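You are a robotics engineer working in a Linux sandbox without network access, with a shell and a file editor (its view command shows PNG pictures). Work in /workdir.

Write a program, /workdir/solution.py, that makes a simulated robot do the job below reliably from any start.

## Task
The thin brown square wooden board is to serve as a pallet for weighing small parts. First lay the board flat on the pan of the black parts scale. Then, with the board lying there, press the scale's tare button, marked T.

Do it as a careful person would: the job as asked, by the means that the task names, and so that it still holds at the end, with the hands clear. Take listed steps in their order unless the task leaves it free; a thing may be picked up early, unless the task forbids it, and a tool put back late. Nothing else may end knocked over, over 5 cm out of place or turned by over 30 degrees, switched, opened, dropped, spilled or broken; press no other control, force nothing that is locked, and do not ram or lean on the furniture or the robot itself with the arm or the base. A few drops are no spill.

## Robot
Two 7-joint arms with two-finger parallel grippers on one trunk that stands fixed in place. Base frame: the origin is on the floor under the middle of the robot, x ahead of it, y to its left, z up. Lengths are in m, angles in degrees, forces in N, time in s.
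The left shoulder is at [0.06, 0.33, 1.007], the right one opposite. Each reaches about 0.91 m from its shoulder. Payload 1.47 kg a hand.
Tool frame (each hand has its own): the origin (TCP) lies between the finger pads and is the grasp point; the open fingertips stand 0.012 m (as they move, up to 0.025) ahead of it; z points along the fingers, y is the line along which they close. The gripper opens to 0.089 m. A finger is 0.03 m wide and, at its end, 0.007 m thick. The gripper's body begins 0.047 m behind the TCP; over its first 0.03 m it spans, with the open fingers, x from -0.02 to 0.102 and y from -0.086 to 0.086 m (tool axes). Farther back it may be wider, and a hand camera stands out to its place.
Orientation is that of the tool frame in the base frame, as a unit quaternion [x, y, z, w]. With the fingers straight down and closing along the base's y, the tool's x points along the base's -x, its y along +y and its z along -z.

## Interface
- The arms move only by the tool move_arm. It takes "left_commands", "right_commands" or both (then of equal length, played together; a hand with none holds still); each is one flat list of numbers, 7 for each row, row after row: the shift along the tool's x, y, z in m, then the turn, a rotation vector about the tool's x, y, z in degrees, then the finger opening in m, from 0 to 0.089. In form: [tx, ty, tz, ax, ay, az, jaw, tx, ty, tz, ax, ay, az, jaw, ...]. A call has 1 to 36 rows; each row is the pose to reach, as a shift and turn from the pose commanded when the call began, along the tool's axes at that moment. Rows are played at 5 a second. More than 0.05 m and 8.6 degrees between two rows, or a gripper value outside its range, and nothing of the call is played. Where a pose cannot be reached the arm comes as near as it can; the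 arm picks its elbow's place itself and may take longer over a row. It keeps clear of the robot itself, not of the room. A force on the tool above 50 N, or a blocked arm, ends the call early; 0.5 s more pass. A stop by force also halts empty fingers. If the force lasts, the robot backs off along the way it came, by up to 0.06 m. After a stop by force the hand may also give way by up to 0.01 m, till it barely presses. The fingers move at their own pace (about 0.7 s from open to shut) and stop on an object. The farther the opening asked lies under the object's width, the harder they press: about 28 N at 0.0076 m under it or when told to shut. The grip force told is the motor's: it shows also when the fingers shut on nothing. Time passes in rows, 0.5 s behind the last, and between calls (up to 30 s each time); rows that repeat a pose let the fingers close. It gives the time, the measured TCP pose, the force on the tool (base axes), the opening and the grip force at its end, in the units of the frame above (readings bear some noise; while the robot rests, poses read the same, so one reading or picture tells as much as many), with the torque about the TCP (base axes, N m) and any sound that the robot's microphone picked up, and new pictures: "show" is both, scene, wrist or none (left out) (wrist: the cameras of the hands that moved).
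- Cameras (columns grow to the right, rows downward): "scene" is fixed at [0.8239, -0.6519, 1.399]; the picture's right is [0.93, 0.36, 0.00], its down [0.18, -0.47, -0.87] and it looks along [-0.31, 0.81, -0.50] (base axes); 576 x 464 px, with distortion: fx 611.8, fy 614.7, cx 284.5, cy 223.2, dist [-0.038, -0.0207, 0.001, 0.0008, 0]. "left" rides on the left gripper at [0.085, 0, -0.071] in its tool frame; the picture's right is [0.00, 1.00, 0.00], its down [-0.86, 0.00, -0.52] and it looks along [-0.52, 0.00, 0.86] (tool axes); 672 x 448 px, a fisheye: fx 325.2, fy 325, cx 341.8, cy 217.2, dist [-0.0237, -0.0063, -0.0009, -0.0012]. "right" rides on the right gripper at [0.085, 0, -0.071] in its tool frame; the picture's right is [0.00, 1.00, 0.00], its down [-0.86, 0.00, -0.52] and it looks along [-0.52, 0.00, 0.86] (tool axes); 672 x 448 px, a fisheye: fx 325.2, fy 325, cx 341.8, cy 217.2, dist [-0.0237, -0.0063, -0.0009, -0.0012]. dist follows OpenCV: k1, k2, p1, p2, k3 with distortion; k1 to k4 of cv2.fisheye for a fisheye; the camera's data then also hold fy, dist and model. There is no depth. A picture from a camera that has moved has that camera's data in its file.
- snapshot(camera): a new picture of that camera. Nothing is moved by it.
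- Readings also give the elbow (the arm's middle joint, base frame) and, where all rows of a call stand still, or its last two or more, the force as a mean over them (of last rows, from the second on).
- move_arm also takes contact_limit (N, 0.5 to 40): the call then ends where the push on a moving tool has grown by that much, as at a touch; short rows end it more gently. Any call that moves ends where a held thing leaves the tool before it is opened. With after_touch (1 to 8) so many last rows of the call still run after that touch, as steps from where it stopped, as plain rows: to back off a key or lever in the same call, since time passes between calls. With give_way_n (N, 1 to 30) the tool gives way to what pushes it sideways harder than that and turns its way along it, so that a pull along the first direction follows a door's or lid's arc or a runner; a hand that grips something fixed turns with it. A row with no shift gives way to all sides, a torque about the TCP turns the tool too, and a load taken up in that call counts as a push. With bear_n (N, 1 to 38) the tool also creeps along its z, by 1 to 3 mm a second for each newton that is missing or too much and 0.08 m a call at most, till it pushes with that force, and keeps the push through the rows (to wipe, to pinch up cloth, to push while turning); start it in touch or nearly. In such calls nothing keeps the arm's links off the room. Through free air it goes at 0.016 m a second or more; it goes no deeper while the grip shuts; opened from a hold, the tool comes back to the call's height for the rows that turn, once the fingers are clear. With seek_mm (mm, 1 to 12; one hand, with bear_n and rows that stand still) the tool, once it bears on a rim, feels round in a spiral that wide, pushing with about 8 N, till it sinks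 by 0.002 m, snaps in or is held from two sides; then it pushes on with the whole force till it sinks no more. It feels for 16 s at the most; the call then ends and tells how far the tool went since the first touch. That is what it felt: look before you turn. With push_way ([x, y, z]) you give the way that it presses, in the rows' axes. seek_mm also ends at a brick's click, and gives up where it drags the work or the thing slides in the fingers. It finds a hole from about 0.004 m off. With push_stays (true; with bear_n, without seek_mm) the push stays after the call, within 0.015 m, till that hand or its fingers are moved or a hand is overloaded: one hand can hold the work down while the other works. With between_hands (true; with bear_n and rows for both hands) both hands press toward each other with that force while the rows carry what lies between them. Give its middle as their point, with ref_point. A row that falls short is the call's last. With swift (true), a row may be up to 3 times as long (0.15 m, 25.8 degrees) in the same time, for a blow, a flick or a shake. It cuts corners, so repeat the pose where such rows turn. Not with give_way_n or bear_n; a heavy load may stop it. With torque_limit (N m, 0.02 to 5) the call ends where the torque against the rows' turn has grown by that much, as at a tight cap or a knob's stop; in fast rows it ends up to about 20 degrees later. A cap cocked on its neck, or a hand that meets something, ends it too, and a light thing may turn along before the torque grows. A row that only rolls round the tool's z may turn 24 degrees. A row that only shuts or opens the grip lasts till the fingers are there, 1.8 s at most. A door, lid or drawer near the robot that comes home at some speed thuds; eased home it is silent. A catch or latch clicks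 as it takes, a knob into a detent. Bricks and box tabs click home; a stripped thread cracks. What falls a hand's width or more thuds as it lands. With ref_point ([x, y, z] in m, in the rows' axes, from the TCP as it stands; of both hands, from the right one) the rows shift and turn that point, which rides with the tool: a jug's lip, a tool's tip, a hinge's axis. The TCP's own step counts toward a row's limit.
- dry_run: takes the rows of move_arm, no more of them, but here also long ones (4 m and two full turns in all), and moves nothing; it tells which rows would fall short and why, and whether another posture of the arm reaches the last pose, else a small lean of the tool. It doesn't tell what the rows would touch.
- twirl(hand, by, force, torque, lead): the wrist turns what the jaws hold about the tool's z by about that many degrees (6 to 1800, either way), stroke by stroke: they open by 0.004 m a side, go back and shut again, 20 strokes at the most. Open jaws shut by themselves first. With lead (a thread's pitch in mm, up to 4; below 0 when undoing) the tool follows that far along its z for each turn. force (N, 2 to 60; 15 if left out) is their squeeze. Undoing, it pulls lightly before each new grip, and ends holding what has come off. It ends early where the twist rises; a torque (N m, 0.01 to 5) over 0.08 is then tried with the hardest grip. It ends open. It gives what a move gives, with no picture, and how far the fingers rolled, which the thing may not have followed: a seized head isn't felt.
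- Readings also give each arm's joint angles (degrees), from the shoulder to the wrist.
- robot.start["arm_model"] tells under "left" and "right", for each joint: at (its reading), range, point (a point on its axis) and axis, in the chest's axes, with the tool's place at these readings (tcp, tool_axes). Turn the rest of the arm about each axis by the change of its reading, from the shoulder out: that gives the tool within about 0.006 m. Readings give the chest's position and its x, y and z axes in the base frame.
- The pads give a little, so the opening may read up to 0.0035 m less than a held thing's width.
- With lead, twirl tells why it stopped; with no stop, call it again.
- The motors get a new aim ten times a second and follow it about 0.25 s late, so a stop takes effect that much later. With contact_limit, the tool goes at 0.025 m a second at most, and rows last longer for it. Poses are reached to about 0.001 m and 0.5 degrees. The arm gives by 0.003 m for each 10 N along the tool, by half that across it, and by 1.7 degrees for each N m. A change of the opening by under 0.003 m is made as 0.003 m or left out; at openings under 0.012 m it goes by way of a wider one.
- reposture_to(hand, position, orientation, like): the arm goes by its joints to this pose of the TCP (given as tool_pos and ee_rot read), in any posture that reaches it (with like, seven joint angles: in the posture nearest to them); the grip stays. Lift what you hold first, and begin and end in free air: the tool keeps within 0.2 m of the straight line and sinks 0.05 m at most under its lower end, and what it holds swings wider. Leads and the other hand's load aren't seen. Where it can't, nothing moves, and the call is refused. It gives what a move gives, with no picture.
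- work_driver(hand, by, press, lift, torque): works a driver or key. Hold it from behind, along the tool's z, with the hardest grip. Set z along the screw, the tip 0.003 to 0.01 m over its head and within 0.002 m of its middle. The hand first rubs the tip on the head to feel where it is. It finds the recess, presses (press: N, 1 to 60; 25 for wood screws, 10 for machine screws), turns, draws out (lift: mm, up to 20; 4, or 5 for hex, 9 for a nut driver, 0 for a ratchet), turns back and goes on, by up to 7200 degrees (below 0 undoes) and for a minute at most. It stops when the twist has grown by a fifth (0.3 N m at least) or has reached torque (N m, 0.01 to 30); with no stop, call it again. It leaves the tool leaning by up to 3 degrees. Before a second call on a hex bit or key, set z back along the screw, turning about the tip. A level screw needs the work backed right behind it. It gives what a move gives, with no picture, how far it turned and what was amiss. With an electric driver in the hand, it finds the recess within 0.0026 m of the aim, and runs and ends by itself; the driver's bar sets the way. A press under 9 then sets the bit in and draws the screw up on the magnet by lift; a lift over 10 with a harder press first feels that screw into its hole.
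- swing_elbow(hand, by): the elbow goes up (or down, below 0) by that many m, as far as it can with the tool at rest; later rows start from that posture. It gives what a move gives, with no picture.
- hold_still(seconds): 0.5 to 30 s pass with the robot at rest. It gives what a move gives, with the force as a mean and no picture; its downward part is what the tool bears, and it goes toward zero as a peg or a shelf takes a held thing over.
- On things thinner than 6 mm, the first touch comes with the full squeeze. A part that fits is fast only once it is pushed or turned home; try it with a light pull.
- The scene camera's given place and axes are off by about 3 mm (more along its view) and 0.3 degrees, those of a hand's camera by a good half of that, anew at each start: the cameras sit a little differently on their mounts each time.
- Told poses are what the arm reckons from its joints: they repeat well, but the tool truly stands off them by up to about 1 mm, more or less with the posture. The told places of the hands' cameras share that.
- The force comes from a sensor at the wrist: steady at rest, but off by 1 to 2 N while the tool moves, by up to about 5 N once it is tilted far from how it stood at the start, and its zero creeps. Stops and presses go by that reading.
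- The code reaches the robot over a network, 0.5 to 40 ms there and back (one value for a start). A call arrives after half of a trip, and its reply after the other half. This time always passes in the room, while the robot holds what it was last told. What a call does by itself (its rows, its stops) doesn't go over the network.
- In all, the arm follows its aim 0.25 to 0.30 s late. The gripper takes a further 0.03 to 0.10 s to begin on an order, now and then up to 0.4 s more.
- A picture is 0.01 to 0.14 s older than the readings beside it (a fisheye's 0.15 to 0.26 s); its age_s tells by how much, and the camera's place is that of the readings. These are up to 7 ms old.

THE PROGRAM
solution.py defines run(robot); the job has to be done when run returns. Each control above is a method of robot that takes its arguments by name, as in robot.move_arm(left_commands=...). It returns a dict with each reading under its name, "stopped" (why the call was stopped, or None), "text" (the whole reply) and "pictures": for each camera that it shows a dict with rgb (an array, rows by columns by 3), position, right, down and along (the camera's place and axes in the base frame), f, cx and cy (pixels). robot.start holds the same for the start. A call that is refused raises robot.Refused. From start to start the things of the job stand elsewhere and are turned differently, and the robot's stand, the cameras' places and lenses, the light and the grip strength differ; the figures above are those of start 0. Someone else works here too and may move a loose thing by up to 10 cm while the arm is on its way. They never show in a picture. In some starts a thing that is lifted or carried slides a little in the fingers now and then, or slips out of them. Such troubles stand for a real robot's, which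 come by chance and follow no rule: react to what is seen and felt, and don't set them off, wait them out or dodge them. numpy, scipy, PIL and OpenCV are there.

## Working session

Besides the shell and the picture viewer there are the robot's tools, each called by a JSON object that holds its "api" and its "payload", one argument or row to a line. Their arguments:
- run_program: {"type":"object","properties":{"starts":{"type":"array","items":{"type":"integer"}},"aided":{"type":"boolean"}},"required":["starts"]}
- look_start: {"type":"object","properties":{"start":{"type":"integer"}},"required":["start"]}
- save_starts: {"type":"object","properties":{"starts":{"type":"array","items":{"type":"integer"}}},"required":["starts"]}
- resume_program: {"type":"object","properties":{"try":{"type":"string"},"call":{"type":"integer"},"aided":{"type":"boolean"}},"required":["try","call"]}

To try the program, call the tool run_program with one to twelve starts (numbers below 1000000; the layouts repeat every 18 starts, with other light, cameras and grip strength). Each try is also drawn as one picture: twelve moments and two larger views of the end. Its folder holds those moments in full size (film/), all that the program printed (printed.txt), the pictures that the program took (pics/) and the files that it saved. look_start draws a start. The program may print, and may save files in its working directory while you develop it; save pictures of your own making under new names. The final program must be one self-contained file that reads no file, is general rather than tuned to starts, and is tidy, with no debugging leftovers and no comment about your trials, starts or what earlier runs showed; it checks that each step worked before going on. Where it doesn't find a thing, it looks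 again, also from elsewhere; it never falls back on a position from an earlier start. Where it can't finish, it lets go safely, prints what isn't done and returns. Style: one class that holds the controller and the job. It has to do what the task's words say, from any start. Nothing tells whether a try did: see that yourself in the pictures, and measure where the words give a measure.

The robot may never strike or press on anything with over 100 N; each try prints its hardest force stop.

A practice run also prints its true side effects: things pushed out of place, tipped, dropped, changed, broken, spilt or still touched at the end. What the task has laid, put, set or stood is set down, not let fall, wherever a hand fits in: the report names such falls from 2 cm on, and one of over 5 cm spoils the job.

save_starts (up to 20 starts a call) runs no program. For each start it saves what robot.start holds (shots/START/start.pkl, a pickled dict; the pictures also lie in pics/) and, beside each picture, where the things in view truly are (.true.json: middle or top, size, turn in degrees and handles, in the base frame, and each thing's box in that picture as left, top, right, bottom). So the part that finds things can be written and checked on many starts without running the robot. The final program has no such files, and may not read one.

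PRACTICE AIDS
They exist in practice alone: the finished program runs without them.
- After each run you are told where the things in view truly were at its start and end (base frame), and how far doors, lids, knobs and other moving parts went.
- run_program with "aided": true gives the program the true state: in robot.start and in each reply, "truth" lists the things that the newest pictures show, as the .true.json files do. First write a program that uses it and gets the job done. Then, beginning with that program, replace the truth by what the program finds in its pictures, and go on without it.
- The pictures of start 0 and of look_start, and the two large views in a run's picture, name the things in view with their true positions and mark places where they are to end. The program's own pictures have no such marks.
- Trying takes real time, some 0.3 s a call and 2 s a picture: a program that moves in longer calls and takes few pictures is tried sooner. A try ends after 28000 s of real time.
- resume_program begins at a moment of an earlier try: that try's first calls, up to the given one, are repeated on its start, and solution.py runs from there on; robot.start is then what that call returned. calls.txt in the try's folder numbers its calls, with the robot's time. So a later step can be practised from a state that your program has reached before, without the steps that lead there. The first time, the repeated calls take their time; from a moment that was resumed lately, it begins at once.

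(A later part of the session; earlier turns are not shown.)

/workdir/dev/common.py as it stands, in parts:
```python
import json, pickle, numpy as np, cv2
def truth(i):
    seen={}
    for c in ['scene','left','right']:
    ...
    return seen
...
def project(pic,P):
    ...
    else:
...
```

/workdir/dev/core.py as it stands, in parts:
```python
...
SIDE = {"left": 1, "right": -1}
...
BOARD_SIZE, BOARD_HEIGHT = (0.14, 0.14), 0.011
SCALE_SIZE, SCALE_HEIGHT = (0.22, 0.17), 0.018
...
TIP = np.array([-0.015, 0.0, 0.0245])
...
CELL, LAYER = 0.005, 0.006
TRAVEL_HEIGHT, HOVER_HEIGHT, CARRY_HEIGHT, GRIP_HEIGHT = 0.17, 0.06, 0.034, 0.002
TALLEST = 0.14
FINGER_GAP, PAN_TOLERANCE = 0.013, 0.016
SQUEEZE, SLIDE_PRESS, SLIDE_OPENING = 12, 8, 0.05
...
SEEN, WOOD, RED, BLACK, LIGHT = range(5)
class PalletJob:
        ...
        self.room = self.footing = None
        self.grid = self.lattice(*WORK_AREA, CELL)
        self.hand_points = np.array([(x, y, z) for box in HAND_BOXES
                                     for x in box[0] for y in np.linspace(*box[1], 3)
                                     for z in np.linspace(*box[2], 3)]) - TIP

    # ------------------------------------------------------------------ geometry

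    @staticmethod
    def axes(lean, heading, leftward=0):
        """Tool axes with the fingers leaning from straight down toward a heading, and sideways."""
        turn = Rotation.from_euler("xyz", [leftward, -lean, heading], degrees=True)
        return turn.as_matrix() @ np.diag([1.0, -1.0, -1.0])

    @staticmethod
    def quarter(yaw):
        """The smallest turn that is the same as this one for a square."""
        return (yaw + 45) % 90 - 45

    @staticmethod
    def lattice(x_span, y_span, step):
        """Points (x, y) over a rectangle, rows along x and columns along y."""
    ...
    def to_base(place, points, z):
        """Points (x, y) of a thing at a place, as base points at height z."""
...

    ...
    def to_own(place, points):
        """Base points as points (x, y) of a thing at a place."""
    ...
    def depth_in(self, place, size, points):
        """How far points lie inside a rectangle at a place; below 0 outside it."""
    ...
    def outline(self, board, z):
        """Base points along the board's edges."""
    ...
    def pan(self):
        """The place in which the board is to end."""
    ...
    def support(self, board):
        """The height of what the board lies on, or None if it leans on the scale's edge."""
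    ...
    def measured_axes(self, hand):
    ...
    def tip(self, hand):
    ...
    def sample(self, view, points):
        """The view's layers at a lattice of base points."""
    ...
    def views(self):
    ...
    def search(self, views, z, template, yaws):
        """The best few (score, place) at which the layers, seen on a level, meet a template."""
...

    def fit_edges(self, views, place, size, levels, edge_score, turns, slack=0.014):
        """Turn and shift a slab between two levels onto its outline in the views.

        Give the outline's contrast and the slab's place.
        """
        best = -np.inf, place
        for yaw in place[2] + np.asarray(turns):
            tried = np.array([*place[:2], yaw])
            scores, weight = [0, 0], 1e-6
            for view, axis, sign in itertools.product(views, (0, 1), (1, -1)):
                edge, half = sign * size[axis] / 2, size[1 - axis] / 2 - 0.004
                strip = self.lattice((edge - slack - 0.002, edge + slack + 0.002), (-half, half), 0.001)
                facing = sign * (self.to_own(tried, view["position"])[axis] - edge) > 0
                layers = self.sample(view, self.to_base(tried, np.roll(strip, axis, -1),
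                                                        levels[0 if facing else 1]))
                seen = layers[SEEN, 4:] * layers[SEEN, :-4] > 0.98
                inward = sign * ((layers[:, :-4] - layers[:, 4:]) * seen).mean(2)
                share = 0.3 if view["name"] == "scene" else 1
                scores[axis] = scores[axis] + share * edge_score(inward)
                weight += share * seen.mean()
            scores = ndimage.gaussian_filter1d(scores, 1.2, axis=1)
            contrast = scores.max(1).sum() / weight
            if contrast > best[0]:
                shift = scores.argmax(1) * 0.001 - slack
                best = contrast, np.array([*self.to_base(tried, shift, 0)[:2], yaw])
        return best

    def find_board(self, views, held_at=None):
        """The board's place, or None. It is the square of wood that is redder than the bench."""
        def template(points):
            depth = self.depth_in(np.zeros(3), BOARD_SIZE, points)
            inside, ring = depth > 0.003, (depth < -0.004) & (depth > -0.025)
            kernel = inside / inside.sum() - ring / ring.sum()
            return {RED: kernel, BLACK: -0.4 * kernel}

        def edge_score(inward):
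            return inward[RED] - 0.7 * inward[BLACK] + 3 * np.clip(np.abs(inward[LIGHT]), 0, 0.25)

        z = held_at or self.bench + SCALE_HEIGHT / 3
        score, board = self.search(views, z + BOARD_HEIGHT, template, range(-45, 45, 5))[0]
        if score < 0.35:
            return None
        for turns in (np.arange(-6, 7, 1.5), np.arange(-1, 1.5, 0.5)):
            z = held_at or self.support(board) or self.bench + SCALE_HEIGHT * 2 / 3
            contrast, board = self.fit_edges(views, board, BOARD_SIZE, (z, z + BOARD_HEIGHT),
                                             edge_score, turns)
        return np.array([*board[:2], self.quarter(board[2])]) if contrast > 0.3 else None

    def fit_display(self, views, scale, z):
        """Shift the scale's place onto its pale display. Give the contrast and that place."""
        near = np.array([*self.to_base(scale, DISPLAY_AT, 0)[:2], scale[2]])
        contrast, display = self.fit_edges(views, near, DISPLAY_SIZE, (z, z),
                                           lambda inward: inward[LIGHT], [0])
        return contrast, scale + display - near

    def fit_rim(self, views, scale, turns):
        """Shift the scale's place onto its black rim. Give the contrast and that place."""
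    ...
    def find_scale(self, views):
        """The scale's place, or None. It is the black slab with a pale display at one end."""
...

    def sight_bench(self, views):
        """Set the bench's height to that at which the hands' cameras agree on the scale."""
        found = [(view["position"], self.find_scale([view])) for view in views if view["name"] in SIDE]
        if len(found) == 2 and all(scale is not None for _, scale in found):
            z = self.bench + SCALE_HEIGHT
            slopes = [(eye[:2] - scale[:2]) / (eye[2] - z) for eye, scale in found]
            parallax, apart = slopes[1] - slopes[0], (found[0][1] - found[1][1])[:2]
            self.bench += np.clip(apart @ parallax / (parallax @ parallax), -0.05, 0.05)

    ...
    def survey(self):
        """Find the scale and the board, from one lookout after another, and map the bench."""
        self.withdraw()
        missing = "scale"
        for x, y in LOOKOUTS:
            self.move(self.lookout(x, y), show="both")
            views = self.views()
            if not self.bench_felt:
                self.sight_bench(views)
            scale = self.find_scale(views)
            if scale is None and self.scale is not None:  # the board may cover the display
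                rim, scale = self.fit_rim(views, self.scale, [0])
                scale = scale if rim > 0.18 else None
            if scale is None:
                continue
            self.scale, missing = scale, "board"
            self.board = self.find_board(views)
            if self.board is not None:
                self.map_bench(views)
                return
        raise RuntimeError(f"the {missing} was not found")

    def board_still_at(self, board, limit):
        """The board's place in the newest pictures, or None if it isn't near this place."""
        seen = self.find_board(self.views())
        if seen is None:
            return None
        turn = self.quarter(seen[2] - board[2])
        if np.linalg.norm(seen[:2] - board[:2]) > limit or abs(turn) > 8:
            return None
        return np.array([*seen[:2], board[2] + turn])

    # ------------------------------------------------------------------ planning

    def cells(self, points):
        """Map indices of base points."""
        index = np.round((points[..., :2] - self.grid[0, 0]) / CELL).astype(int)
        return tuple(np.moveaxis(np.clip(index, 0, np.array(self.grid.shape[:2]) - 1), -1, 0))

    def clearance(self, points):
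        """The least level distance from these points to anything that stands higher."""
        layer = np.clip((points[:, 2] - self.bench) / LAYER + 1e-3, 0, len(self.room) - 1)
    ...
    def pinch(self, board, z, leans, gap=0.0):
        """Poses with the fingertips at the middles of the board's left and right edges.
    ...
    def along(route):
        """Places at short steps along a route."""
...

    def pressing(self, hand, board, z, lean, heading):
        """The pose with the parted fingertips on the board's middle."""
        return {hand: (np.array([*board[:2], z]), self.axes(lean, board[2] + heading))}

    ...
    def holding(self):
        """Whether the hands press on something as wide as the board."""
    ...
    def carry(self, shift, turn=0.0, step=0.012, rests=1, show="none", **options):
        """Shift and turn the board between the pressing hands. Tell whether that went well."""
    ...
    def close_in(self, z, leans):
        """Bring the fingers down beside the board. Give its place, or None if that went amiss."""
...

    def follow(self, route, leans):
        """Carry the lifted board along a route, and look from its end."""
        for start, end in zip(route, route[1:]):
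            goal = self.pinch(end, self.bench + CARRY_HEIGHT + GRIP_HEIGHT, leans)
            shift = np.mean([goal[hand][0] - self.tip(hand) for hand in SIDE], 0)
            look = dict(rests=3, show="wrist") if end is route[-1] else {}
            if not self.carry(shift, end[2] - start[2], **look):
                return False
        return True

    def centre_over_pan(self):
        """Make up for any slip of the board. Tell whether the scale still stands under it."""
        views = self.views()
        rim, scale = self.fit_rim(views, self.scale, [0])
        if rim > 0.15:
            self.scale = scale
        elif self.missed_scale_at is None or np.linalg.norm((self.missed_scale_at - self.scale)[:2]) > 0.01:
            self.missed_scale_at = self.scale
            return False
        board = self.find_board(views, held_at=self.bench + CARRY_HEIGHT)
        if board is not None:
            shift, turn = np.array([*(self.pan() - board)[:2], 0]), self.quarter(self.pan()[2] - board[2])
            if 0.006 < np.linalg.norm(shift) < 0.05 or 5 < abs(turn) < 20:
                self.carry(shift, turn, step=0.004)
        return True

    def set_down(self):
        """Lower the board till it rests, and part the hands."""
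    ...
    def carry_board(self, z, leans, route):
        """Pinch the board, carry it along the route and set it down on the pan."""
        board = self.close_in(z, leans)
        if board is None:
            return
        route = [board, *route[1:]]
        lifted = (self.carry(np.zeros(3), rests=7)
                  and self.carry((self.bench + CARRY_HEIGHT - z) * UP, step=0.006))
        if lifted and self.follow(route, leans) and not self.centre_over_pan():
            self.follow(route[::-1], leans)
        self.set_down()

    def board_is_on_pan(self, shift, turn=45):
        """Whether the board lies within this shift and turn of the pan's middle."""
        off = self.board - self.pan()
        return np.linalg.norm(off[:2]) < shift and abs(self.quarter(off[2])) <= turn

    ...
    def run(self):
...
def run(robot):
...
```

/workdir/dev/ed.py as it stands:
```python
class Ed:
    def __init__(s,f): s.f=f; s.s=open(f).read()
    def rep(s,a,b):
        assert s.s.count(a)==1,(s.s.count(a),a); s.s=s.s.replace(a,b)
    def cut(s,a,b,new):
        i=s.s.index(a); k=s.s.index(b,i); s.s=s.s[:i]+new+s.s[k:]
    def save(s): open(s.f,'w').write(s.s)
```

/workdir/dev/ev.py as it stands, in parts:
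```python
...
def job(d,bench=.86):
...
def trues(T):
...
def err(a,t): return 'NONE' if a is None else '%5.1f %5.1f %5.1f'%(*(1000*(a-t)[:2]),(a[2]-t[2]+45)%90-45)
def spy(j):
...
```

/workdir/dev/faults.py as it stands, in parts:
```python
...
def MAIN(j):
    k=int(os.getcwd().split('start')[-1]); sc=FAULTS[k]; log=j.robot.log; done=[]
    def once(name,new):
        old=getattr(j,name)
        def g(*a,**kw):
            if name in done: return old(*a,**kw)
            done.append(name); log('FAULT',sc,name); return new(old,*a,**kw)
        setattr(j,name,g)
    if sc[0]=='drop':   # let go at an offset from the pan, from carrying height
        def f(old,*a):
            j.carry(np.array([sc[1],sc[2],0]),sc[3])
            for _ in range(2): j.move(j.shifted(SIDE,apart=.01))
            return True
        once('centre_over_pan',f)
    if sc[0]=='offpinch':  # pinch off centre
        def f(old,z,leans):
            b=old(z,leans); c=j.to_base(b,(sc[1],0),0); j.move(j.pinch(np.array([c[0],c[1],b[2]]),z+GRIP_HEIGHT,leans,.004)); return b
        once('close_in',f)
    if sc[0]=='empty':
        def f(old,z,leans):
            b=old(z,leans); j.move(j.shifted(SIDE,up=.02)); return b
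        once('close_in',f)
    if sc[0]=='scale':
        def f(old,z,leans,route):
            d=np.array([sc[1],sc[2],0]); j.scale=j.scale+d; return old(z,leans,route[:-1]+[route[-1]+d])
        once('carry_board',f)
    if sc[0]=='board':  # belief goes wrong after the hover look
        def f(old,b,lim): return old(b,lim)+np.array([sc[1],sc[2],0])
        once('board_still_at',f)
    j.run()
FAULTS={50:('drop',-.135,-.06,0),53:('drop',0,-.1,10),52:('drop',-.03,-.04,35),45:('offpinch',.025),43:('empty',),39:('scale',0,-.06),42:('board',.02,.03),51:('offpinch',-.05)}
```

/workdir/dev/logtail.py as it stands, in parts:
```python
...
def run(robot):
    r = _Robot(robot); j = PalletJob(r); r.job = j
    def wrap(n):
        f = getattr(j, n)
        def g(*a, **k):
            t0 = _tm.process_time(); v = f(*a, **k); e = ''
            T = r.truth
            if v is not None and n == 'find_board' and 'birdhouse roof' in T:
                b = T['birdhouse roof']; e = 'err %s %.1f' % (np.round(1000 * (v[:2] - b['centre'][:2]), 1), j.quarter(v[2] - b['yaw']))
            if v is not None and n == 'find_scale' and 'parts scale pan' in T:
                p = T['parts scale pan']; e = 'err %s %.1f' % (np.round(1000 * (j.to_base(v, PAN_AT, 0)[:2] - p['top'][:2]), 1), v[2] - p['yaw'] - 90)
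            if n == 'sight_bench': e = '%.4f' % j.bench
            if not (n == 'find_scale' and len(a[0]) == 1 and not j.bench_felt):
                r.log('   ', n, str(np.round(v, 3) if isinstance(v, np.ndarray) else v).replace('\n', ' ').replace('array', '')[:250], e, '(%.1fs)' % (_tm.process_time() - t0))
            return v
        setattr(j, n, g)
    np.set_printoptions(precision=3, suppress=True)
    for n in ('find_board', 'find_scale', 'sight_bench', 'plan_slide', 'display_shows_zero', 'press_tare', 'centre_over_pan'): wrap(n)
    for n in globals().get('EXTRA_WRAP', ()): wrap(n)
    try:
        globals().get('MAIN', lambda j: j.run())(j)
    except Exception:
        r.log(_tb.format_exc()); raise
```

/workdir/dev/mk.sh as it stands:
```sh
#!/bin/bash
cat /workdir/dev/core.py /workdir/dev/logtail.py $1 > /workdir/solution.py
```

```bash
cd /workdir/dev && cp core.py core_v2.py && python3 - <<'E'
from ed import Ed
e=Ed('core.py')
e.rep('''    def fit_edges(self, views, place, size, levels, edge_score, turns, slack=0.014):
        """Turn and shift a slab between two levels onto its outline in the views.

        Give the outline's contrast and the slab's place.
        """''','''    def fit_edges(self, views, place, size, levels, edge_score, turns=(0,), slack=0.014, rise=0.0):
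        """Turn and shift a slab onto its outline in the views. Give the contrast and its place.

        The slab lies between two levels at its middle, and may rise along its own x.
        """''')
e.rep('''                facing = sign * (self.to_own(tried, view["position"])[axis] - edge) > 0
                layers = self.sample(view, self.to_base(tried, np.roll(strip, axis, -1),
                                                        levels[0 if facing else 1]))
''','''                strip = np.roll(strip, axis, -1)
                facing = sign * (self.to_own(tried, view["position"])[axis] - edge) > 0
                z = levels[0 if facing else 1] + rise * strip[..., :1]
                layers = self.sample(view, self.to_base(tried, strip, z))
''')
e.rep('''    def find_board(self, views, held_at=None):''','''    @staticmethod
    def board_edge(inward):
        """How much the layers' steps across a line look like the board's edge."""
        return inward[RED] - 0.7 * inward[BLACK] + 3 * np.clip(np.abs(inward[LIGHT]), 0, 0.25)

    def find_board(self, views, held_at=None):''')
e.rep('''        def edge_score(inward):
            return inward[RED] - 0.7 * inward[BLACK] + 3 * np.clip(np.abs(inward[LIGHT]), 0, 0.25)

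''','')
e.rep("""                                             edge_score, turns)
        return np.array([*board[:2]""","""                                             self.board_edge, turns)
        return np.array([*board[:2]""")
e.rep('''    def sight_bench(self, views):''','''    def find_covered_scale(self, views):
        """The scale's place by its black rim alone, or None. It is taken to face as it did."""
        def template(points):
            depth = self.depth_in(np.zeros(3), SCALE_SIZE, points)
            rim, ring = (depth > 0.002) & (depth < 0.016), (depth < -0.006) & (depth > -0.025)
            return {BLACK: rim / rim.sum() - ring / ring.sum()}

        yaws = self.scale[2] + np.arange(-90, 90, 5)
        score, scale = self.search(views, self.bench + SCALE_HEIGHT, template, yaws)[0]
        rim, scale = self.fit_rim(views, scale, np.arange(-5, 5.5, 0.5))
        return scale if score > 0.0 and rim > 0.0 else None

    def sight_bench(self, views):''')
e.save()
E
cat > tilt.py <<'E'
from ev import *
from multiprocessing import Pool
def one(f):
    d=pickle.load(open(f,'rb'))
    if not str(d['tag']).startswith('carry:'): return
    j=job(d); b,s=trues(d['truth']); j.scale=s; T=d['truth']['birdhouse roof']
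    z=np.mean([j.tip(h)[2] for h in core.SIDE])-.002
    v=[x for x in j.views() if x['name']!='scene']
    ac=j.tip('left')-j.tip('right'); yaw=np.degrees(np.arctan2(-ac[0],ac[1]))
    bo=j.find_board(v,z)
    if bo is None: return f[8:-4]+' NONE'
    bo[2]=yaw+j.quarter(bo[2]-yaw)
    rs=np.arange(-.3,.31,.05)
    fits=[j.fit_edges(v,bo,core.BOARD_SIZE,(z,z+.011),j.board_edge,np.arange(-3,4,1.5),rise=r) for r in rs]
    k=int(np.argmax([x[0] for x in fits]))
    log=spy(j); sc=j.find_covered_scale(v)
    return '%s tilt %d rise %.2f c %.2f c0 %.2f  B %s -> %s | S %s %s d%.2f'%(f[8:-4],T['tilt'],rs[k],fits[k][0],fits[6][0],err(bo,b),err(fits[k][1],b),err(sc,s),' '.join(log),np.hypot(*(b-j.pan())[:2]))
if __name__=='__main__':
    with Pool(4) as p:
        for r in p.imap(one,[f for q in sys.argv[1:] for f in sorted(glob.glob('../runs/%s*/v*.pkl'%q))]):
            if r: print(r)
E
nproc; python3 tilt.py 011 012 013 014
```

```text
2
011_start26/v24 tilt 0 rise -0.05 c 0.94 c0 0.91  B  -0.0  -1.3  -1.0 ->   1.1   0.6  -2.5 | S   2.0   1.0   0.0 0.38/0.30 0.31 d0.25
011_start26/v25 tilt 0 rise -0.05 c 1.14 c0 1.11  B   0.0  -3.0   1.0 ->   1.0  -4.0   2.5 | S  -2.2  -2.1   1.5 0.44/0.38 0.35 d0.12
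011_start26/v26 tilt 1 rise -0.30 c 1.48 c0 1.34  B   1.0  -2.0   0.0 ->   6.0  -2.0   0.0 | S   8.7 368.1  -5.0 0.34/0.31 0.05 d0.00
011_start26/v27 tilt 1 rise -0.30 c 1.49 c0 1.39  B   0.0  -3.0   0.5 ->   5.0  -2.0   0.5 | S   7.7 368.7  -5.0 0.29/0.28 0.03 d0.00
011_start27/v15 tilt 1 rise -0.00 c 0.85 c0 0.85  B   5.8  -8.2  -0.5 ->   5.8  -8.2  -0.5 | S -437.8  74.3  34.5 0.34/0.33 0.15 d0.29
011_start27/v16 tilt 1 rise -0.30 c 1.22 c0 1.04  B   1.1   1.2  -1.5 ->   6.1  -1.8   0.0 | S -22.0  -3.0   0.0 0.49/0.46 0.21 d0.12
011_start27/v17 tilt 1 rise -0.30 c 1.41 c0 1.16  B   1.2   1.1  -1.0 ->   6.2  -1.9   0.5 | S  12.7 363.2  -5.0 0.33/0.32 0.04 d0.00
011_start27/v18 tilt 1 rise -0.30 c 1.37 c0 1.17  B   0.9  -1.0   0.0 ->   5.9  -2.0   0.0 | S  26.0  24.0  -0.5 0.32/0.32 0.27 d0.00
011_start28/v76 tilt 1 rise -0.10 c 0.89 c0 0.78  B  -1.1   2.1  -2.5 ->   1.2   0.4  -1.0 | S -158.5  23.7 -10.0 0.28/0.27 0.04 d0.29
011_start28/v77 tilt 1 rise -0.10 c 1.19 c0 1.07  B   0.0  -3.0   2.0 ->   3.1  -4.8   5.0 | S  -2.0  -5.0   0.0 0.61/0.39 0.33 d0.12
011_start28/v78 tilt 2 rise -0.10 c 1.27 c0 1.26  B  -2.0  -3.3   2.5 ->   1.0  -3.3   2.5 | S  83.7 362.3  -5.0 0.34/0.30 0.06 d0.00
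011_start28/v79 tilt 2 rise -0.10 c 1.37 c0 1.32  B  -1.1  -2.1   0.5 ->   1.9  -2.1   0.5 | S  78.7 362.3  -5.0 0.30/0.30 0.07 d0.00
011_start29/v24 tilt 0 rise -0.05 c 0.94 c0 0.92  B  -1.9   2.0   0.0 ->  -0.9   2.0   0.0 | S -131.7  16.4 -10.0 0.33/0.31 0.06 d0.25
011_start29/v25 tilt 1 rise -0.05 c 1.42 c0 1.36  B  -1.0   2.1   0.5 ->   0.0   2.1   0.5 | S  -2.0   2.0   0.5 0.52/0.39 0.46 d0.08
011_start29/v26 tilt 1 rise -0.10 c 1.38 c0 1.33  B   0.0  -1.0  -0.5 ->   2.0  -0.0  -0.5 | S  11.7 367.9  -5.0 0.33/0.31 0.06 d0.00
011_start29/v27 tilt 1 rise -0.05 c 1.43 c0 1.42  B  -0.0  -1.0   0.0 ->   1.0  -0.0   0.0 | S   2.4 181.7   2.5 0.29/0.28 0.11 d0.00
011_start30/v24 tilt 0 rise -0.00 c 1.05 c0 1.05  B  -1.1  -1.2   0.5 ->  -1.1  -1.2   0.5 | S -208.0   9.1  -1.0 0.15/0.13 0.04 d0.28
011_start30/v25 tilt 0 rise -0.05 c 1.32 c0 1.26  B   0.0  -0.9  -1.5 ->   1.0   0.1  -1.5 | S -80.0  -1.2   2.0 0.47/0.38 0.21 d0.15
011_start30/v26 tilt 0 rise -0.00 c 1.36 c0 1.36  B   1.0  -1.0   0.5 ->   1.0  -1.0   0.5 | S  10.7 368.4  -5.0 0.33/0.30 0.05 d0.00
011_start30/v27 tilt 0 rise -0.00 c 1.48 c0 1.48  B   1.0  -2.0   0.0 ->   1.0  -2.0   0.0 | S  10.5 368.0   3.5 0.29/0.28 0.05 d0.00
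011_start31/v24 tilt 0 rise -0.30 c 0.91 c0 0.90  B  -2.9   1.3  -0.5 ->   3.1   1.1  -0.5 | S -184.9 -23.0   1.0 0.20/0.20 0.05 d0.28
011_start31/v25 tilt 0 rise -0.05 c 1.32 c0 1.27  B  -2.0   1.0   0.0 ->  -1.0   1.0  -1.5 | S  -3.0   1.0   0.0 0.58/0.39 0.39 d0.09
011_start31/v26 tilt 0 rise -0.30 c 1.53 c0 1.49  B  -1.0   1.0   0.0 ->   5.0   1.0   0.0 | S   2.7 373.7  -5.0 0.33/0.30 0.05 d0.00
011_start31/v27 tilt 1 rise -0.30 c 1.54 c0 1.48  B  -1.0   1.0   0.0 ->   4.0   1.0   0.0 | S  23.0  26.0   0.0 0.29/0.28 0.28 d0.00
012_start28/v17 tilt 2 rise -0.00 c 1.25 c0 1.25  B  -1.9  -1.9   1.0 ->  -1.9  -1.9   1.0 | S -69.3 -89.8 -15.0 0.21/0.21 0.03 d0.00
012_start32/v17 tilt 2 rise -0.00 c 1.25 c0 1.25  B   3.0   1.0  -1.0 ->   3.0   1.0  -1.0 | S   1.0   4.1  -1.5 0.23/0.21 0.30 d0.00
012_start34/v17 tilt 1 rise -0.30 c 1.25 c0 1.16  B   0.0  -0.0  -1.0 ->   5.0   1.0  -1.0 | S  -2.0   1.0  -1.0 0.21/0.21 0.37 d0.00
012_start35/v17 tilt 1 rise -0.20 c 1.21 c0 1.18  B   0.1  -2.1   1.0 ->   3.1  -2.0   1.0 | S  24.0 -19.0  -0.5 0.22/0.22 0.19 d0.00
013_start45/v19 tilt 2 rise -0.00 c 1.33 c0 1.33  B   2.0  -1.0   1.0 ->   2.0  -1.0   1.0 | S   1.0   2.0  -0.5 0.27/0.24 0.40 d0.02
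013_start50/v18 tilt 2 rise -0.00 c 1.37 c0 1.37  B   0.0   1.0   0.5 ->   0.0   1.0   0.5 | S  -1.0   2.0  -0.5 0.25/0.23 0.40 d0.00
013_start52/v18 tilt 2 rise -0.00 c 1.50 c0 1.50  B  -2.0  -2.1   1.0 ->  -2.0  -2.1   1.0 | S  -2.0   1.0  -0.5 0.26/0.23 0.42 d0.00
013_start52/v39 tilt 2 rise -0.00 c 1.43 c0 1.43  B  -1.0  -1.0   0.0 ->  -1.0  -1.0   0.0 | S  -2.0   1.0  -0.5 0.27/0.25 0.42 d0.00
013_start53/v18 tilt 1 rise -0.00 c 1.43 c0 1.43  B   1.0  -1.0   0.5 ->   1.0  -1.0   0.5 | S   1.0   2.0  -0.5 0.26/0.24 0.41 d0.00
013_start53/v58 tilt 1 rise -0.00 c 1.45 c0 1.45  B   2.0  -1.0   0.0 ->   2.0  -1.0   0.0 | S   1.0   2.0   0.0 0.25/0.23 0.40 d0.00
014_start39/v29 tilt 1 rise -0.00 c 1.33 c0 1.33  B   1.0  -4.0   0.5 ->   1.0  -4.0   0.5 | S  -0.0 -12.0  -0.5 0.36/0.29 0.29 d0.06
014_start39/v55 tilt 0 rise -0.00 c 1.45 c0 1.45  B   0.9  -3.0   1.0 ->   0.9  -3.0   1.0 | S   0.0   2.0  -0.5 0.24/0.21 0.41 d0.00
014_start42/v25 tilt 1 rise -0.05 c 1.42 c0 1.36  B   2.1  -3.0   0.0 ->   3.1  -3.0   0.0 | S   1.1   0.1  -1.5 0.23/0.21 0.28 d0.00
014_start43/v31 tilt 2 rise -0.00 c 1.52 c0 1.52  B  -1.0  -2.0   0.5 ->  -1.0  -2.0   0.5 | S -76.3 -114.3 -15.0 0.25/0.25 0.03 d0.00
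014_start50/v18 tilt 2 rise 0.05 c 1.33 c0 1.30  B  -1.0   1.0  -0.5 ->  -2.0  -0.0  -0.5 | S  -1.0   2.0   0.0 0.22/0.22 0.39 d0.00
014_start50/v47 tilt 2 rise 0.10 c 1.32 c0 1.30  B  -1.0   1.9  -0.5 ->  -2.9  -0.1  -0.5 | S  -1.0   2.0   0.0 0.22/0.22 0.39 d0.00
014_start51/v19 tilt 4 rise -0.20 c 1.08 c0 0.86  B   0.0  -1.0   0.0 ->   7.0  -1.0   0.0 | S -125.1   3.0   1.0 0.30/0.29 0.41 d0.05
014_start51/v21 tilt 7 rise -0.25 c 0.92 c0 0.70  B  -5.6  -6.6   1.5 ->   4.4   3.3   1.5 | S -396.3  54.6 -43.0 0.35/0.20 0.02 d0.23
014_start51/v38 tilt 11 rise -0.10 c 1.49 c0 1.34  B  -3.0   0.0  -1.0 ->  -1.0   0.0  -1.0 | S   1.4   1.3   1.5 0.48/0.33 0.27 d0.08
```

```bash
cd /workdir/dev && python3 - <<'E'
from ed import Ed
e=Ed('core.py')
e.rep('''    def fit_edges(self, views, place, size, levels, edge_score, turns=(0,), slack=0.014, rise=0.0):
        """Turn and shift a slab onto its outline in the views. Give the contrast and its place.

        The slab lies between two levels at its middle, and may rise along its own x.
        """''','''    def fit_edges(self, views, place, size, levels, edge_score, turns=(0,), slack=0.014):
        """Turn and shift a slab between two levels onto its outline in the views.

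        Give the outline's contrast and the slab's place.
        """''')
e.rep('''                strip = np.roll(strip, axis, -1)
                facing = sign * (self.to_own(tried, view["position"])[axis] - edge) > 0
                z = levels[0 if facing else 1] + rise * strip[..., :1]
                layers = self.sample(view, self.to_base(tried, strip, z))
''','''                facing = sign * (self.to_own(tried, view["position"])[axis] - edge) > 0
                layers = self.sample(view, self.to_base(tried, np.roll(strip, axis, -1),
                                                        levels[0 if facing else 1]))
''')
e.save()
E
cat > tilt.py <<'E'
from ev import *
from multiprocessing import Pool
def one(f):
    d=pickle.load(open(f,'rb'))
    if not str(d['tag']).startswith('carry:'): return
    j=job(d); b,s=trues(d['truth']); j.scale=s; T=d['truth']['birdhouse roof']
    z=np.mean([j.tip(h)[2] for h in core.SIDE])-.002
    v=[x for x in j.views() if x['name']!='scene']
    ac=j.tip('left')-j.tip('right'); yaw=np.degrees(np.arctan2(-ac[0],ac[1]))
    bo=j.find_board(v,z)
    if bo is None: return f[8:-4]+' NONE'
    bo[2]=yaw+j.quarter(bo[2]-yaw)
    fr=np.array([*j.to_base(bo,(.045,0),0)[:2],bo[2]])
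    rs=np.arange(-.024,.0241,.002)
    fits=[j.fit_edges(v,fr,(.05,.14),(z+r,z+r+.011),j.board_edge,slack=.006)[0] for r in rs]
    k=int(np.argmax(fits))
    return '%s tilt %d dz true %.0f est %.0f c %.2f c0 %.2f rim %.2f d%.2f'%(f[8:-4],T['tilt'],1000*(T['centre'][2]-.0055-z),1000*rs[k],fits[k],fits[12],j.fit_rim(v,j.scale if 'v38' not in f else np.array([.78,.13,0]),[0])[0],np.hypot(*(b-j.pan())[:2]))
if __name__=='__main__':
    with Pool(2) as p:
        for r in p.imap(one,[f for q in sys.argv[1:] for f in sorted(glob.glob('../runs/%s*/v*.pkl'%q))]):
            if r: print(r)
E
python3 tilt.py 011 012 013 014
cat > cov.py <<'E'
from ev import *
from multiprocessing import Pool
def one(f):
    d=pickle.load(open(f,'rb'))
    if not str(d['tag']).startswith('survey:'): return
    j=job(d); b,s=trues(d['truth']); j.scale=s
    if j.support(b)==j.bench: return
    v=j.views(); a=j.find_scale(v); log=spy(j); sc=j.find_covered_scale(v)
    return '%s normal %s covered %s %s d%.2f'%(f[8:-4],err(a,s),err(sc,s),' '.join(log),np.hypot(*(b-j.pan())[:2]))
if __name__=='__main__':
    with Pool(2) as p:
        for r in p.imap(one,[f for q in sys.argv[1:] for f in sorted(glob.glob('../runs/%s*/v*.pkl'%q))]):
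            if r: print(r)
E
python3 cov.py 012 013 014
```

```text
011_start26/v24 tilt 0 dz true -1 est -2 c 1.00 c0 0.80 rim 0.44 d0.25
011_start26/v25 tilt 0 dz true -1 est -4 c 1.03 c0 0.83 rim 0.33 d0.12
011_start26/v26 tilt 1 dz true -1 est -4 c 1.10 c0 0.99 rim 0.31 d0.00
011_start26/v27 tilt 1 dz true -1 est -4 c 1.17 c0 1.04 rim 0.32 d0.00
011_start27/v15 tilt 1 dz true -0 est -6 c 0.57 c0 0.47 rim 0.47 d0.29
011_start27/v16 tilt 1 dz true -1 est -6 c 1.06 c0 0.77 rim 0.24 d0.12
011_start27/v17 tilt 1 dz true -0 est -6 c 1.10 c0 0.84 rim 0.38 d0.00
011_start27/v18 tilt 1 dz true -1 est -8 c 1.11 c0 0.83 rim 0.39 d0.00
011_start28/v76 tilt 1 dz true -1 est -4 c 0.75 c0 0.51 rim 0.52 d0.29
011_start28/v77 tilt 1 dz true -1 est -6 c 1.03 c0 0.78 rim 0.34 d0.12
011_start28/v78 tilt 2 dz true -0 est -6 c 1.10 c0 0.90 rim 0.32 d0.00
011_start28/v79 tilt 2 dz true -0 est -6 c 1.17 c0 0.95 rim 0.31 d0.00
011_start29/v24 tilt 0 dz true -0 est -2 c 0.85 c0 0.71 rim 0.59 d0.25
011_start29/v25 tilt 1 dz true 0 est -4 c 1.10 c0 0.91 rim 0.45 d0.08
011_start29/v26 tilt 1 dz true -0 est -4 c 1.11 c0 0.99 rim 0.41 d0.00
011_start29/v27 tilt 1 dz true 0 est -4 c 1.13 c0 1.03 rim 0.39 d0.00
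011_start30/v24 tilt 0 dz true -1 est -2 c 0.98 c0 0.85 rim 0.28 d0.28
011_start30/v25 tilt 0 dz true -1 est -2 c 1.18 c0 1.00 rim 0.27 d0.15
011_start30/v26 tilt 0 dz true -1 est -2 c 1.19 c0 1.02 rim 0.41 d0.00
011_start30/v27 tilt 0 dz true -2 est -2 c 1.22 c0 1.13 rim 0.39 d0.00
011_start31/v24 tilt 0 dz true -1 est -2 c 0.81 c0 0.76 rim 0.28 d0.28
011_start31/v25 tilt 0 dz true -1 est -2 c 1.03 c0 0.94 rim 0.39 d0.09
011_start31/v26 tilt 0 dz true -1 est -2 c 1.16 c0 1.14 rim 0.44 d0.00
011_start31/v27 tilt 1 dz true -1 est -4 c 1.18 c0 1.14 rim 0.42 d0.00
012_start28/v17 tilt 2 dz true -1 est -6 c 1.06 c0 0.96 rim 0.37 d0.00
012_start32/v17 tilt 2 dz true -2 est -4 c 1.05 c0 0.99 rim 0.29 d0.00
012_start34/v17 tilt 1 dz true 0 est -4 c 1.07 c0 0.88 rim 0.36 d0.00
012_start35/v17 tilt 1 dz true 0 est -6 c 1.08 c0 0.91 rim 0.33 d0.00
013_start45/v19 tilt 2 dz true -1 est -2 c 1.12 c0 1.10 rim 0.41 d0.02
013_start50/v18 tilt 2 dz true -1 est -4 c 1.07 c0 0.97 rim 0.39 d0.00
013_start52/v18 tilt 2 dz true -1 est -2 c 1.07 c0 1.06 rim 0.42 d0.00
013_start52/v39 tilt 2 dz true 1 est 0 c 1.06 c0 1.06 rim 0.42 d0.00
013_start53/v18 tilt 1 dz true -1 est -2 c 1.18 c0 1.00 rim 0.42 d0.00
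013_start53/v58 tilt 1 dz true -1 est -2 c 1.17 c0 1.04 rim 0.41 d0.00
014_start39/v29 tilt 1 dz true 0 est 0 c 0.97 c0 0.97 rim 0.35 d0.06
014_start39/v55 tilt 0 dz true -1 est 2 c 1.13 c0 1.11 rim 0.41 d0.00
014_start42/v25 tilt 1 dz true 0 est -6 c 1.12 c0 1.09 rim 0.29 d0.00
014_start43/v31 tilt 2 dz true -1 est 0 c 1.14 c0 1.14 rim 0.45 d0.00
014_start50/v18 tilt 2 dz true 1 est -6 c 1.03 c0 0.92 rim 0.39 d0.00
014_start50/v47 tilt 2 dz true -0 est -4 c 1.02 c0 0.92 rim 0.40 d0.00
014_start51/v19 tilt 4 dz true -4 est -8 c 0.70 c0 0.56 rim 0.11 d0.05
014_start51/v21 tilt 7 dz true -7 est -8 c 0.81 c0 0.57 rim 0.50 d0.23
014_start51/v38 tilt 11 dz true -2 est -14 c 1.18 c0 0.96 rim -0.01 d0.08
012_start28/v24 normal   1.0   1.0   0.0 covered   8.0   4.9  -0.5 0.68/0.40 0.26 d0.01
012_start32/v24 normal   4.0   2.0   0.5 covered   7.9   8.0   0.5 0.64/0.40 0.31 d0.00
012_start34/v24 normal  -0.0  -4.0  -0.5 covered  -3.0   4.0  -0.5 0.60/0.34 0.31 d0.00
012_start35/v24 normal   1.0   2.0   0.0 covered   5.0   5.0   0.0 0.60/0.38 0.29 d0.00
013_start45/v26 normal   2.0   1.0   0.0 covered   8.0   5.1   0.5 0.62/0.35 0.33 d0.00
013_start50/v25 normal NONE covered  -2.0   2.0   0.5 0.67/0.54 0.30 d0.14
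013_start50/v26 normal NONE covered  -2.0  -1.0   0.5 0.66/0.52 0.36 d0.14
013_start50/v27 normal NONE covered  -1.0   8.0   0.0 0.65/0.52 0.26 d0.14
013_start50/v28 normal NONE covered  -5.0   1.0   0.5 0.62/0.49 0.20 d0.14
013_start52/v25 normal NONE covered   5.9   3.1   1.0 0.67/0.35 0.25 d0.04
013_start52/v26 normal   1.0  -1.0   0.5 covered  -2.0  -1.0   0.5 0.65/0.44 0.27 d0.04
013_start52/v45 normal   0.0  -2.0  -0.5 covered   5.0   4.0   0.0 0.62/0.35 0.32 d0.00
013_start53/v25 normal   3.0  -0.0   0.5 covered   8.0   8.0   0.0 0.67/0.42 0.24 d0.12
013_start53/v64 normal   3.0  -0.0   0.0 covered   8.0   7.0   0.0 0.59/0.41 0.29 d0.00
014_start39/v35 normal   2.0  -2.0   0.5 covered   7.6   7.5   3.5 0.59/0.38 0.17 d0.06
014_start39/v42 normal   3.0  -1.0   0.5 covered   7.5   7.5   4.0 0.59/0.38 0.17 d0.06
014_start39/v61 normal   3.0  -2.0   0.5 covered   8.1  -1.4   4.0 0.55/0.36 0.19 d0.00
014_start42/v31 normal   1.0  -3.0   0.0 covered   8.0  -0.0   0.0 0.55/0.35 0.23 d0.00
014_start43/v37 normal   2.0  -1.0   0.5 covered  -4.0  -3.0   0.0 0.55/0.39 0.14 d0.00
014_start50/v25 normal NONE covered  -2.0   2.0   0.0 0.73/0.53 0.31 d0.15
014_start50/v53 normal   1.0   1.0   0.5 covered   6.0   2.1   0.5 0.66/0.38 0.31 d0.00
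014_start51/v44 normal NONE covered  -1.3  -1.8   0.0 0.62/0.42 0.24 d0.08
014_start51/v45 normal NONE covered  -0.7  -1.0   0.0 0.62/0.59 0.27 d0.08
014_start51/v46 normal NONE covered  -1.3  -2.2   0.0 0.48/0.40 0.14 d0.08
014_start51/v47 normal NONE covered  -2.4  -0.5   0.0 0.61/0.42 0.21 d0.08
```

```bash
cd /workdir/dev && python3 - <<'E'
from ed import Ed
e=Ed('core.py')
e.rep("0.17, 0.06, 0.034, 0.002","0.17, 0.06, 0.04, 0.002")
e.rep("FINGER_GAP, PAN_TOLERANCE = 0.013, 0.016","FINGER_GAP, PAN_TOLERANCE, SAG_LIMIT = 0.013, 0.016, 0.011")
e.rep("return scale if score > 0.0 and rim > 0.0 else None","return scale if score > 0.5 and rim > 0.15 else None")
e.rep('''            if scale is None and self.scale is not None:  # the board may cover the display
                rim, scale = self.fit_rim(views, self.scale, [0])
                scale = scale if rim > 0.18 else None
''','''            if scale is None and self.scale is not None:  # the board may cover the display
                scale = self.find_covered_scale(views)
''')
e.rep('''                                           lambda inward: inward[LIGHT], [0])''','''                                           lambda inward: inward[LIGHT])''')
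e.rep('''    def board_still_at(self, board, limit):
        """The board's place in the newest pictures, or None if it isn't near this place."""
        seen = self.find_board(self.views())
''','''    def board_still_at(self, board, limit, held_at=None):
        """The board's place in the newest pictures, or None if it isn't near this place."""
        seen = self.find_board(self.views(), held_at)
''')
e.rep('''    # ------------------------------------------------------------------ planning
''','''    def hangs_well(self, place):
        """Whether the carried board is seen near this place, its far end neither sunk nor risen."""
        z = self.bench + CARRY_HEIGHT
        board = self.board_still_at(place, 0.03, held_at=z)
        if board is None:
            return False
        views, length = self.views(), BOARD_SIZE[0] / 3
        far_end = np.array([*self.to_base(board, (length, 0), 0)[:2], board[2]])
        level = max(z + np.arange(-0.03, 0.031, 0.002), key=lambda level: self.fit_edges(
            views, far_end, (length, BOARD_SIZE[1]), (level, level + BOARD_HEIGHT),
            self.board_edge, slack=0.006)[0])
        return abs(level - z) < SAG_LIMIT

    # ------------------------------------------------------------------ planning
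''')
e.rep('''    def pressing(self, hand, board, z, lean, heading):''','''    def step_clear(self, board, z):
        """The place a short step away from whatever the board lies against."""
        steps = [np.array([x, y, 0]) for x, y in itertools.product((0, -0.01, 0.01), repeat=2)]
        return board + max(steps, key=lambda step: min(self.clearance(self.outline(board + step, z)), 0.01))

    def with_pause(self, route):
        """The route with one more stop just before the board comes over the scale."""
        for index in range(1, len(route)):
            places = self.along(route[index - 1:index + 1])
            clear = list(itertools.takewhile(lambda place: self.support(place) == self.bench, places))
            if len(clear) < len(places):
                return route[:index] + clear[1:][-1:] + route[index:]
        return route

    def pressing(self, hand, board, z, lean, heading):''')
e.cut("    def follow(self, route, leans):","    def centre_over_pan(self):",'''    def carry_to(self, place, leans, step=0.012):
        """Bring the held board to hang over a place, and look. Tell whether that went well."""
        goal = self.pinch(place, self.bench + CARRY_HEIGHT + GRIP_HEIGHT, leans)
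        shift = np.mean([goal[hand][0] - self.tip(hand) for hand in SIDE], 0)
        turn = Rotation.from_matrix(goal["left"][1] @ self.aim["left"].T).as_rotvec(degrees=True)[2]
        return self.holding() and self.carry(shift, turn, step, rests=3, show="wrist")

''')
e.cut("        route = [board, *route[1:]]","    def board_is_on_pan",'''        route = self.with_pause([self.step_clear(board, z), *route[1:]])
        self.carry(np.zeros(3), rests=7)
        for index, place in enumerate(route):
            if not self.carry_to(place, leans, step=0.012 if index else 0.006):
                break
            if not (self.centre_over_pan() if place is route[-1] else self.hangs_well(place)):
                for passed in reversed(route[:index]):
                    self.carry_to(passed, leans)
                break
        self.set_down()

''')
e.rep('''        """Pinch the board, carry it along the route and set it down on the pan."""''','''        """Pinch the board, carry it along the route and set it down on the pan.

        Where a look on the way shows something amiss, the board goes back to where it lay.
        """''')
e.save()
e=Ed('logtail.py')
e.rep("'centre_over_pan'):","'centre_over_pan', 'hangs_well', 'find_covered_scale'):")
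e.save()
e=Ed('faults.py')
e.rep("sc=FAULTS[k]","sc=FAULTS.get(k,('none',))")
e.rep("    j.run()","""    if sc[0]=='against':  # first leave the board with its corner against the scale
        def f(old,z,leans,route):
            b=j.close_in(z,leans); j.carry(np.zeros(3),rests=7); j.carry(np.array([0,0,.004]))
            j.carry(np.array([sc[1]-b[0],sc[2]-b[1],0]),step=.005); j.set_down()
        once('carry_board',f)
    if sc[0]=='tip':  # tip the board in the hands after the lift
        def f(old,place):
            def roll(a):
                cm={h+'_commands':[float(v) for p in (.5,1,1,1,1) for v in (0,0,0,*(A.T@j.to_base((0,0,place[2]),(0,1),0)*a*p),0)] for h,A in j.aim.items()}
                mid=(j.tip('left')-j.tip('right'))/2
                j.state=j.robot.move_arm(**cm,between_hands=True,bear_n=SQUEEZE,show='wrist',ref_point=[float(v) for v in j.aim['right'].T@mid+TIP])
                for h in SIDE: j.aim[h]=j.measured_axes(h)
            roll(sc[1]); return old(place)
        once('hangs_well',f)
    j.run()""")
e.rep("FAULTS={","FAULTS={69:('against',.5735,.084),62:('tip',12),")
e.save()
E
./mk.sh faults.py && python3 -c "import ast;ast.parse(open('../solution.py').read())"
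```

```text
(no output)
```

{"api": "run_program", "payload": {
  "starts": [51,69,62],
  "aided": true
}}

```text
start 51: the program ran to its end; ended at 119 s after 49 calls; force stops 0; side effects: none; picture: runs/015_start51/film.png
truly, at the start (base frame, m): birdhouse roof middle [0.524, 0.052, 0.865], turned 40.0 degrees; parts scale pan top [0.798, 0.13, 0.878], turned -90.0 degrees; parts scale tare button middle [0.694, 0.075, 0.879], slid to -0.0 (shut 0.0, open 0.002); enamel can middle [0.6, 0.29, 0.921], turned -90.0 degrees; wax tin middle [0.54, -0.21, 0.873], turned -90.0 degrees; paint mixer door middle [0.671, 0.576, 1.121], turned to 0.0 degrees (shut 0.0, open 105.0); paint mixer timer middle [0.654, 0.51, 0.91], turned to 0.0 degrees (shut 0.0, open 270.0)
truly, at the end (base frame, m): birdhouse roof middle [0.797, 0.133, 0.883], turned 2.0 degrees; parts scale pan top [0.798, 0.13, 0.878], turned -90.0 degrees; parts scale tare button middle [0.694, 0.075, 0.879], slid to -0.0 (shut 0.0, open 0.002); wax tin middle [0.54, -0.21, 0.873], turned -90.0 degrees; enamel can middle [0.6, 0.29, 0.921], turned -90.0 degrees; parts scale middle [0.78, 0.13, 0.869], turned -90.0 degrees; shop rag middle [0.72, -0.349, 0.861], its own corners [[0.589, -0.315, 0.861], [0.59, -0.317, 0.863], [0.825, -0.27, 0.863], [0.825, -0.268, 0.861]], 52% lying open
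truly, parts that move: parts scale tare button slides from 0 (shut) to 2 (open) mm: -0 at the start, -0 to 2 on the way, -0 at the end; paint mixer door turns from 0 (shut) to 105 (open) degrees: 0 at the start, 0 to 0 on the way, 0 at the end; paint mixer timer turns from 0 (shut) to 270 (open) degrees: 0 at the start, 0 to 0 on the way, 0 at the end; 22 mm bearing drawer slides from 0 (shut) to 115 (open) mm: 0 at the start, 0 to 0 on the way, 0 at the end; 26 mm bearing drawer slides from 0 (shut) to 115 (open) mm: 0 at the start, 0 to 0 on the way, 0 at the end; M10 washer drawer slides from 0 (shut) to 115 (open) mm: 0 at the start, 0 to 0 on the way, 0 at the end; M12 washer drawer slides from 0 (shut) to 115 (open) mm: 0 at the start, 0 to 0 on the way, 0 at the end; 19 mm bearing drawer slides from 0 (shut) to 115 (open) mm: 0 at the start, 0 to 0 on the way, 0 at the end
Done: the board lies on the pan and the scale is tared.

start 69: the program ran to its end; ended at 111 s after 48 calls; force stops 0; side effects: none; picture: runs/015_start69/film.png
truly, at the start (base frame, m): birdhouse roof middle [0.524, 0.052, 0.865], turned 40.0 degrees; parts scale pan top [0.798, 0.13, 0.878], turned -90.0 degrees; parts scale tare button middle [0.694, 0.075, 0.879], slid to -0.0 (shut 0.0, open 0.002); enamel can middle [0.6, 0.29, 0.921], turned -90.0 degrees; wax tin middle [0.54, -0.21, 0.873], turned -90.0 degrees; paint mixer timer middle [0.654, 0.51, 0.91], turned to 0.0 degrees (shut 0.0, open 270.0); parts scale middle [0.78, 0.13, 0.869], turned -90.0 degrees
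truly, at the end (base frame, m): birdhouse roof middle [0.798, 0.133, 0.883], turned 3.0 degrees; parts scale pan top [0.799, 0.13, 0.878], turned -90.0 degrees; parts scale tare button middle [0.696, 0.075, 0.879], slid to -0.0 (shut 0.0, open 0.002); wax tin middle [0.54, -0.21, 0.873], turned -90.0 degrees; enamel can middle [0.6, 0.29, 0.921], turned -90.0 degrees; parts scale middle [0.781, 0.13, 0.869], turned -90.0 degrees; shop rag middle [0.72, -0.349, 0.861], its own corners [[0.588, -0.315, 0.861], [0.59, -0.317, 0.863], [0.825, -0.27, 0.863], [0.824, -0.268, 0.861]], 52% lying open
truly, parts that move: parts scale tare button slides from 0 (shut) to 2 (open) mm: -0 at the start, -0 to 2 on the way, -0 at the end; paint mixer timer turns from 0 (shut) to 270 (open) degrees: 0 at the start, 0 to 0 on the way, 0 at the end; paint mixer door turns from 0 (shut) to 105 (open) degrees: 0 at the start, 0 to 0 on the way, 0 at the end; 22 mm bearing drawer slides from 0 (shut) to 115 (open) mm: 0 at the start, 0 to 0 on the way, 0 at the end; 26 mm bearing drawer slides from 0 (shut) to 115 (open) mm: 0 at the start, 0 to 0 on the way, 0 at the end; M10 washer drawer slides from 0 (shut) to 115 (open) mm: 0 at the start, 0 to 0 on the way, 0 at the end; M12 washer drawer slides from 0 (shut) to 115 (open) mm: 0 at the start, 0 to 0 on the way, 0 at the end; 19 mm bearing drawer slides from 0 (shut) to 115 (open) mm: 0 at the start, 0 to 0 on the way, 0 at the end
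Done: the board lies on the pan and the scale is tared.

start 62: the program ran to its end; ended at 150 s after 63 calls; force stops 0; side effects: none; picture: runs/015_start62/film.png
truly, at the start (base frame, m): birdhouse roof middle [0.638, -0.203, 0.865], turned 4.0 degrees; parts scale pan top [0.748, 0.08, 0.878], turned -90.0 degrees; parts scale tare button middle [0.644, 0.025, 0.879], slid to -0.0 (shut 0.0, open 0.002); wax pad middle [0.49, -0.7, 0.874]; enamel can middle [0.55, 0.24, 0.921], turned -90.0 degrees; bag of screws middle [0.55, -0.9, 0.867], turned -80.0 degrees; chain bath tin middle [0.72, -0.61, 0.89], turned -90.0 degrees; wax tin middle [0.49, -0.26, 0.873], turned -90.0 degrees; paint mixer door middle [0.621, 0.526, 1.121], turned to 0.0 degrees (shut 0.0, open 105.0)
truly, at the end (base frame, m): birdhouse roof middle [0.75, 0.082, 0.883], turned 2.0 degrees; parts scale pan top [0.748, 0.08, 0.878], turned -90.0 degrees; parts scale tare button middle [0.644, 0.025, 0.879], slid to -0.0 (shut 0.0, open 0.002); enamel can middle [0.55, 0.24, 0.921], turned -90.0 degrees; wax tin middle [0.49, -0.26, 0.873], turned -90.0 degrees; parts scale middle [0.73, 0.08, 0.869], turned -90.0 degrees; paint mixer timer middle [0.604, 0.46, 0.91], turned to 0.0 degrees (shut 0.0, open 270.0); paint mixer door middle [0.621, 0.526, 1.121], turned to 0.0 degrees (shut 0.0, open 105.0); shop rag middle [0.67, -0.399, 0.861], its own corners [[0.539, -0.365, 0.861], [0.54, -0.367, 0.863], [0.775, -0.32, 0.863], [0.775, -0.318, 0.861]], 52% lying open
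truly, parts that move: parts scale tare button slides from 0 (shut) to 2 (open) mm: -0 at the start, -0 to 2 on the way, -0 at the end; paint mixer door turns from 0 (shut) to 105 (open) degrees: 0 at the start, 0 to 0 on the way, 0 at the end; paint mixer timer turns from 0 (shut) to 270 (open) degrees: 0 at the start, 0 to 0 on the way, 0 at the end; 26 mm bearing drawer slides from 0 (shut) to 115 (open) mm: 0 at the start, 0 to 0 on the way, 0 at the end; 22 mm bearing drawer slides from 0 (shut) to 115 (open) mm: 0 at the start, 0 to 0 on the way, 0 at the end; 28 mm bearing drawer slides from 0 (shut) to 115 (open) mm: 0 at the start, 0 to 0 on the way, 0 at the end; M12 washer drawer slides from 0 (shut) to 115 (open) mm: 0 at the start, 0 to 0 on the way, 0 at the end; M10 washer drawer slides from 0 (shut) to 115 (open) mm: 0 at the start, 0 to 0 on the way, 0 at the end
Done: the board lies on the pan and the scale is tared.
```

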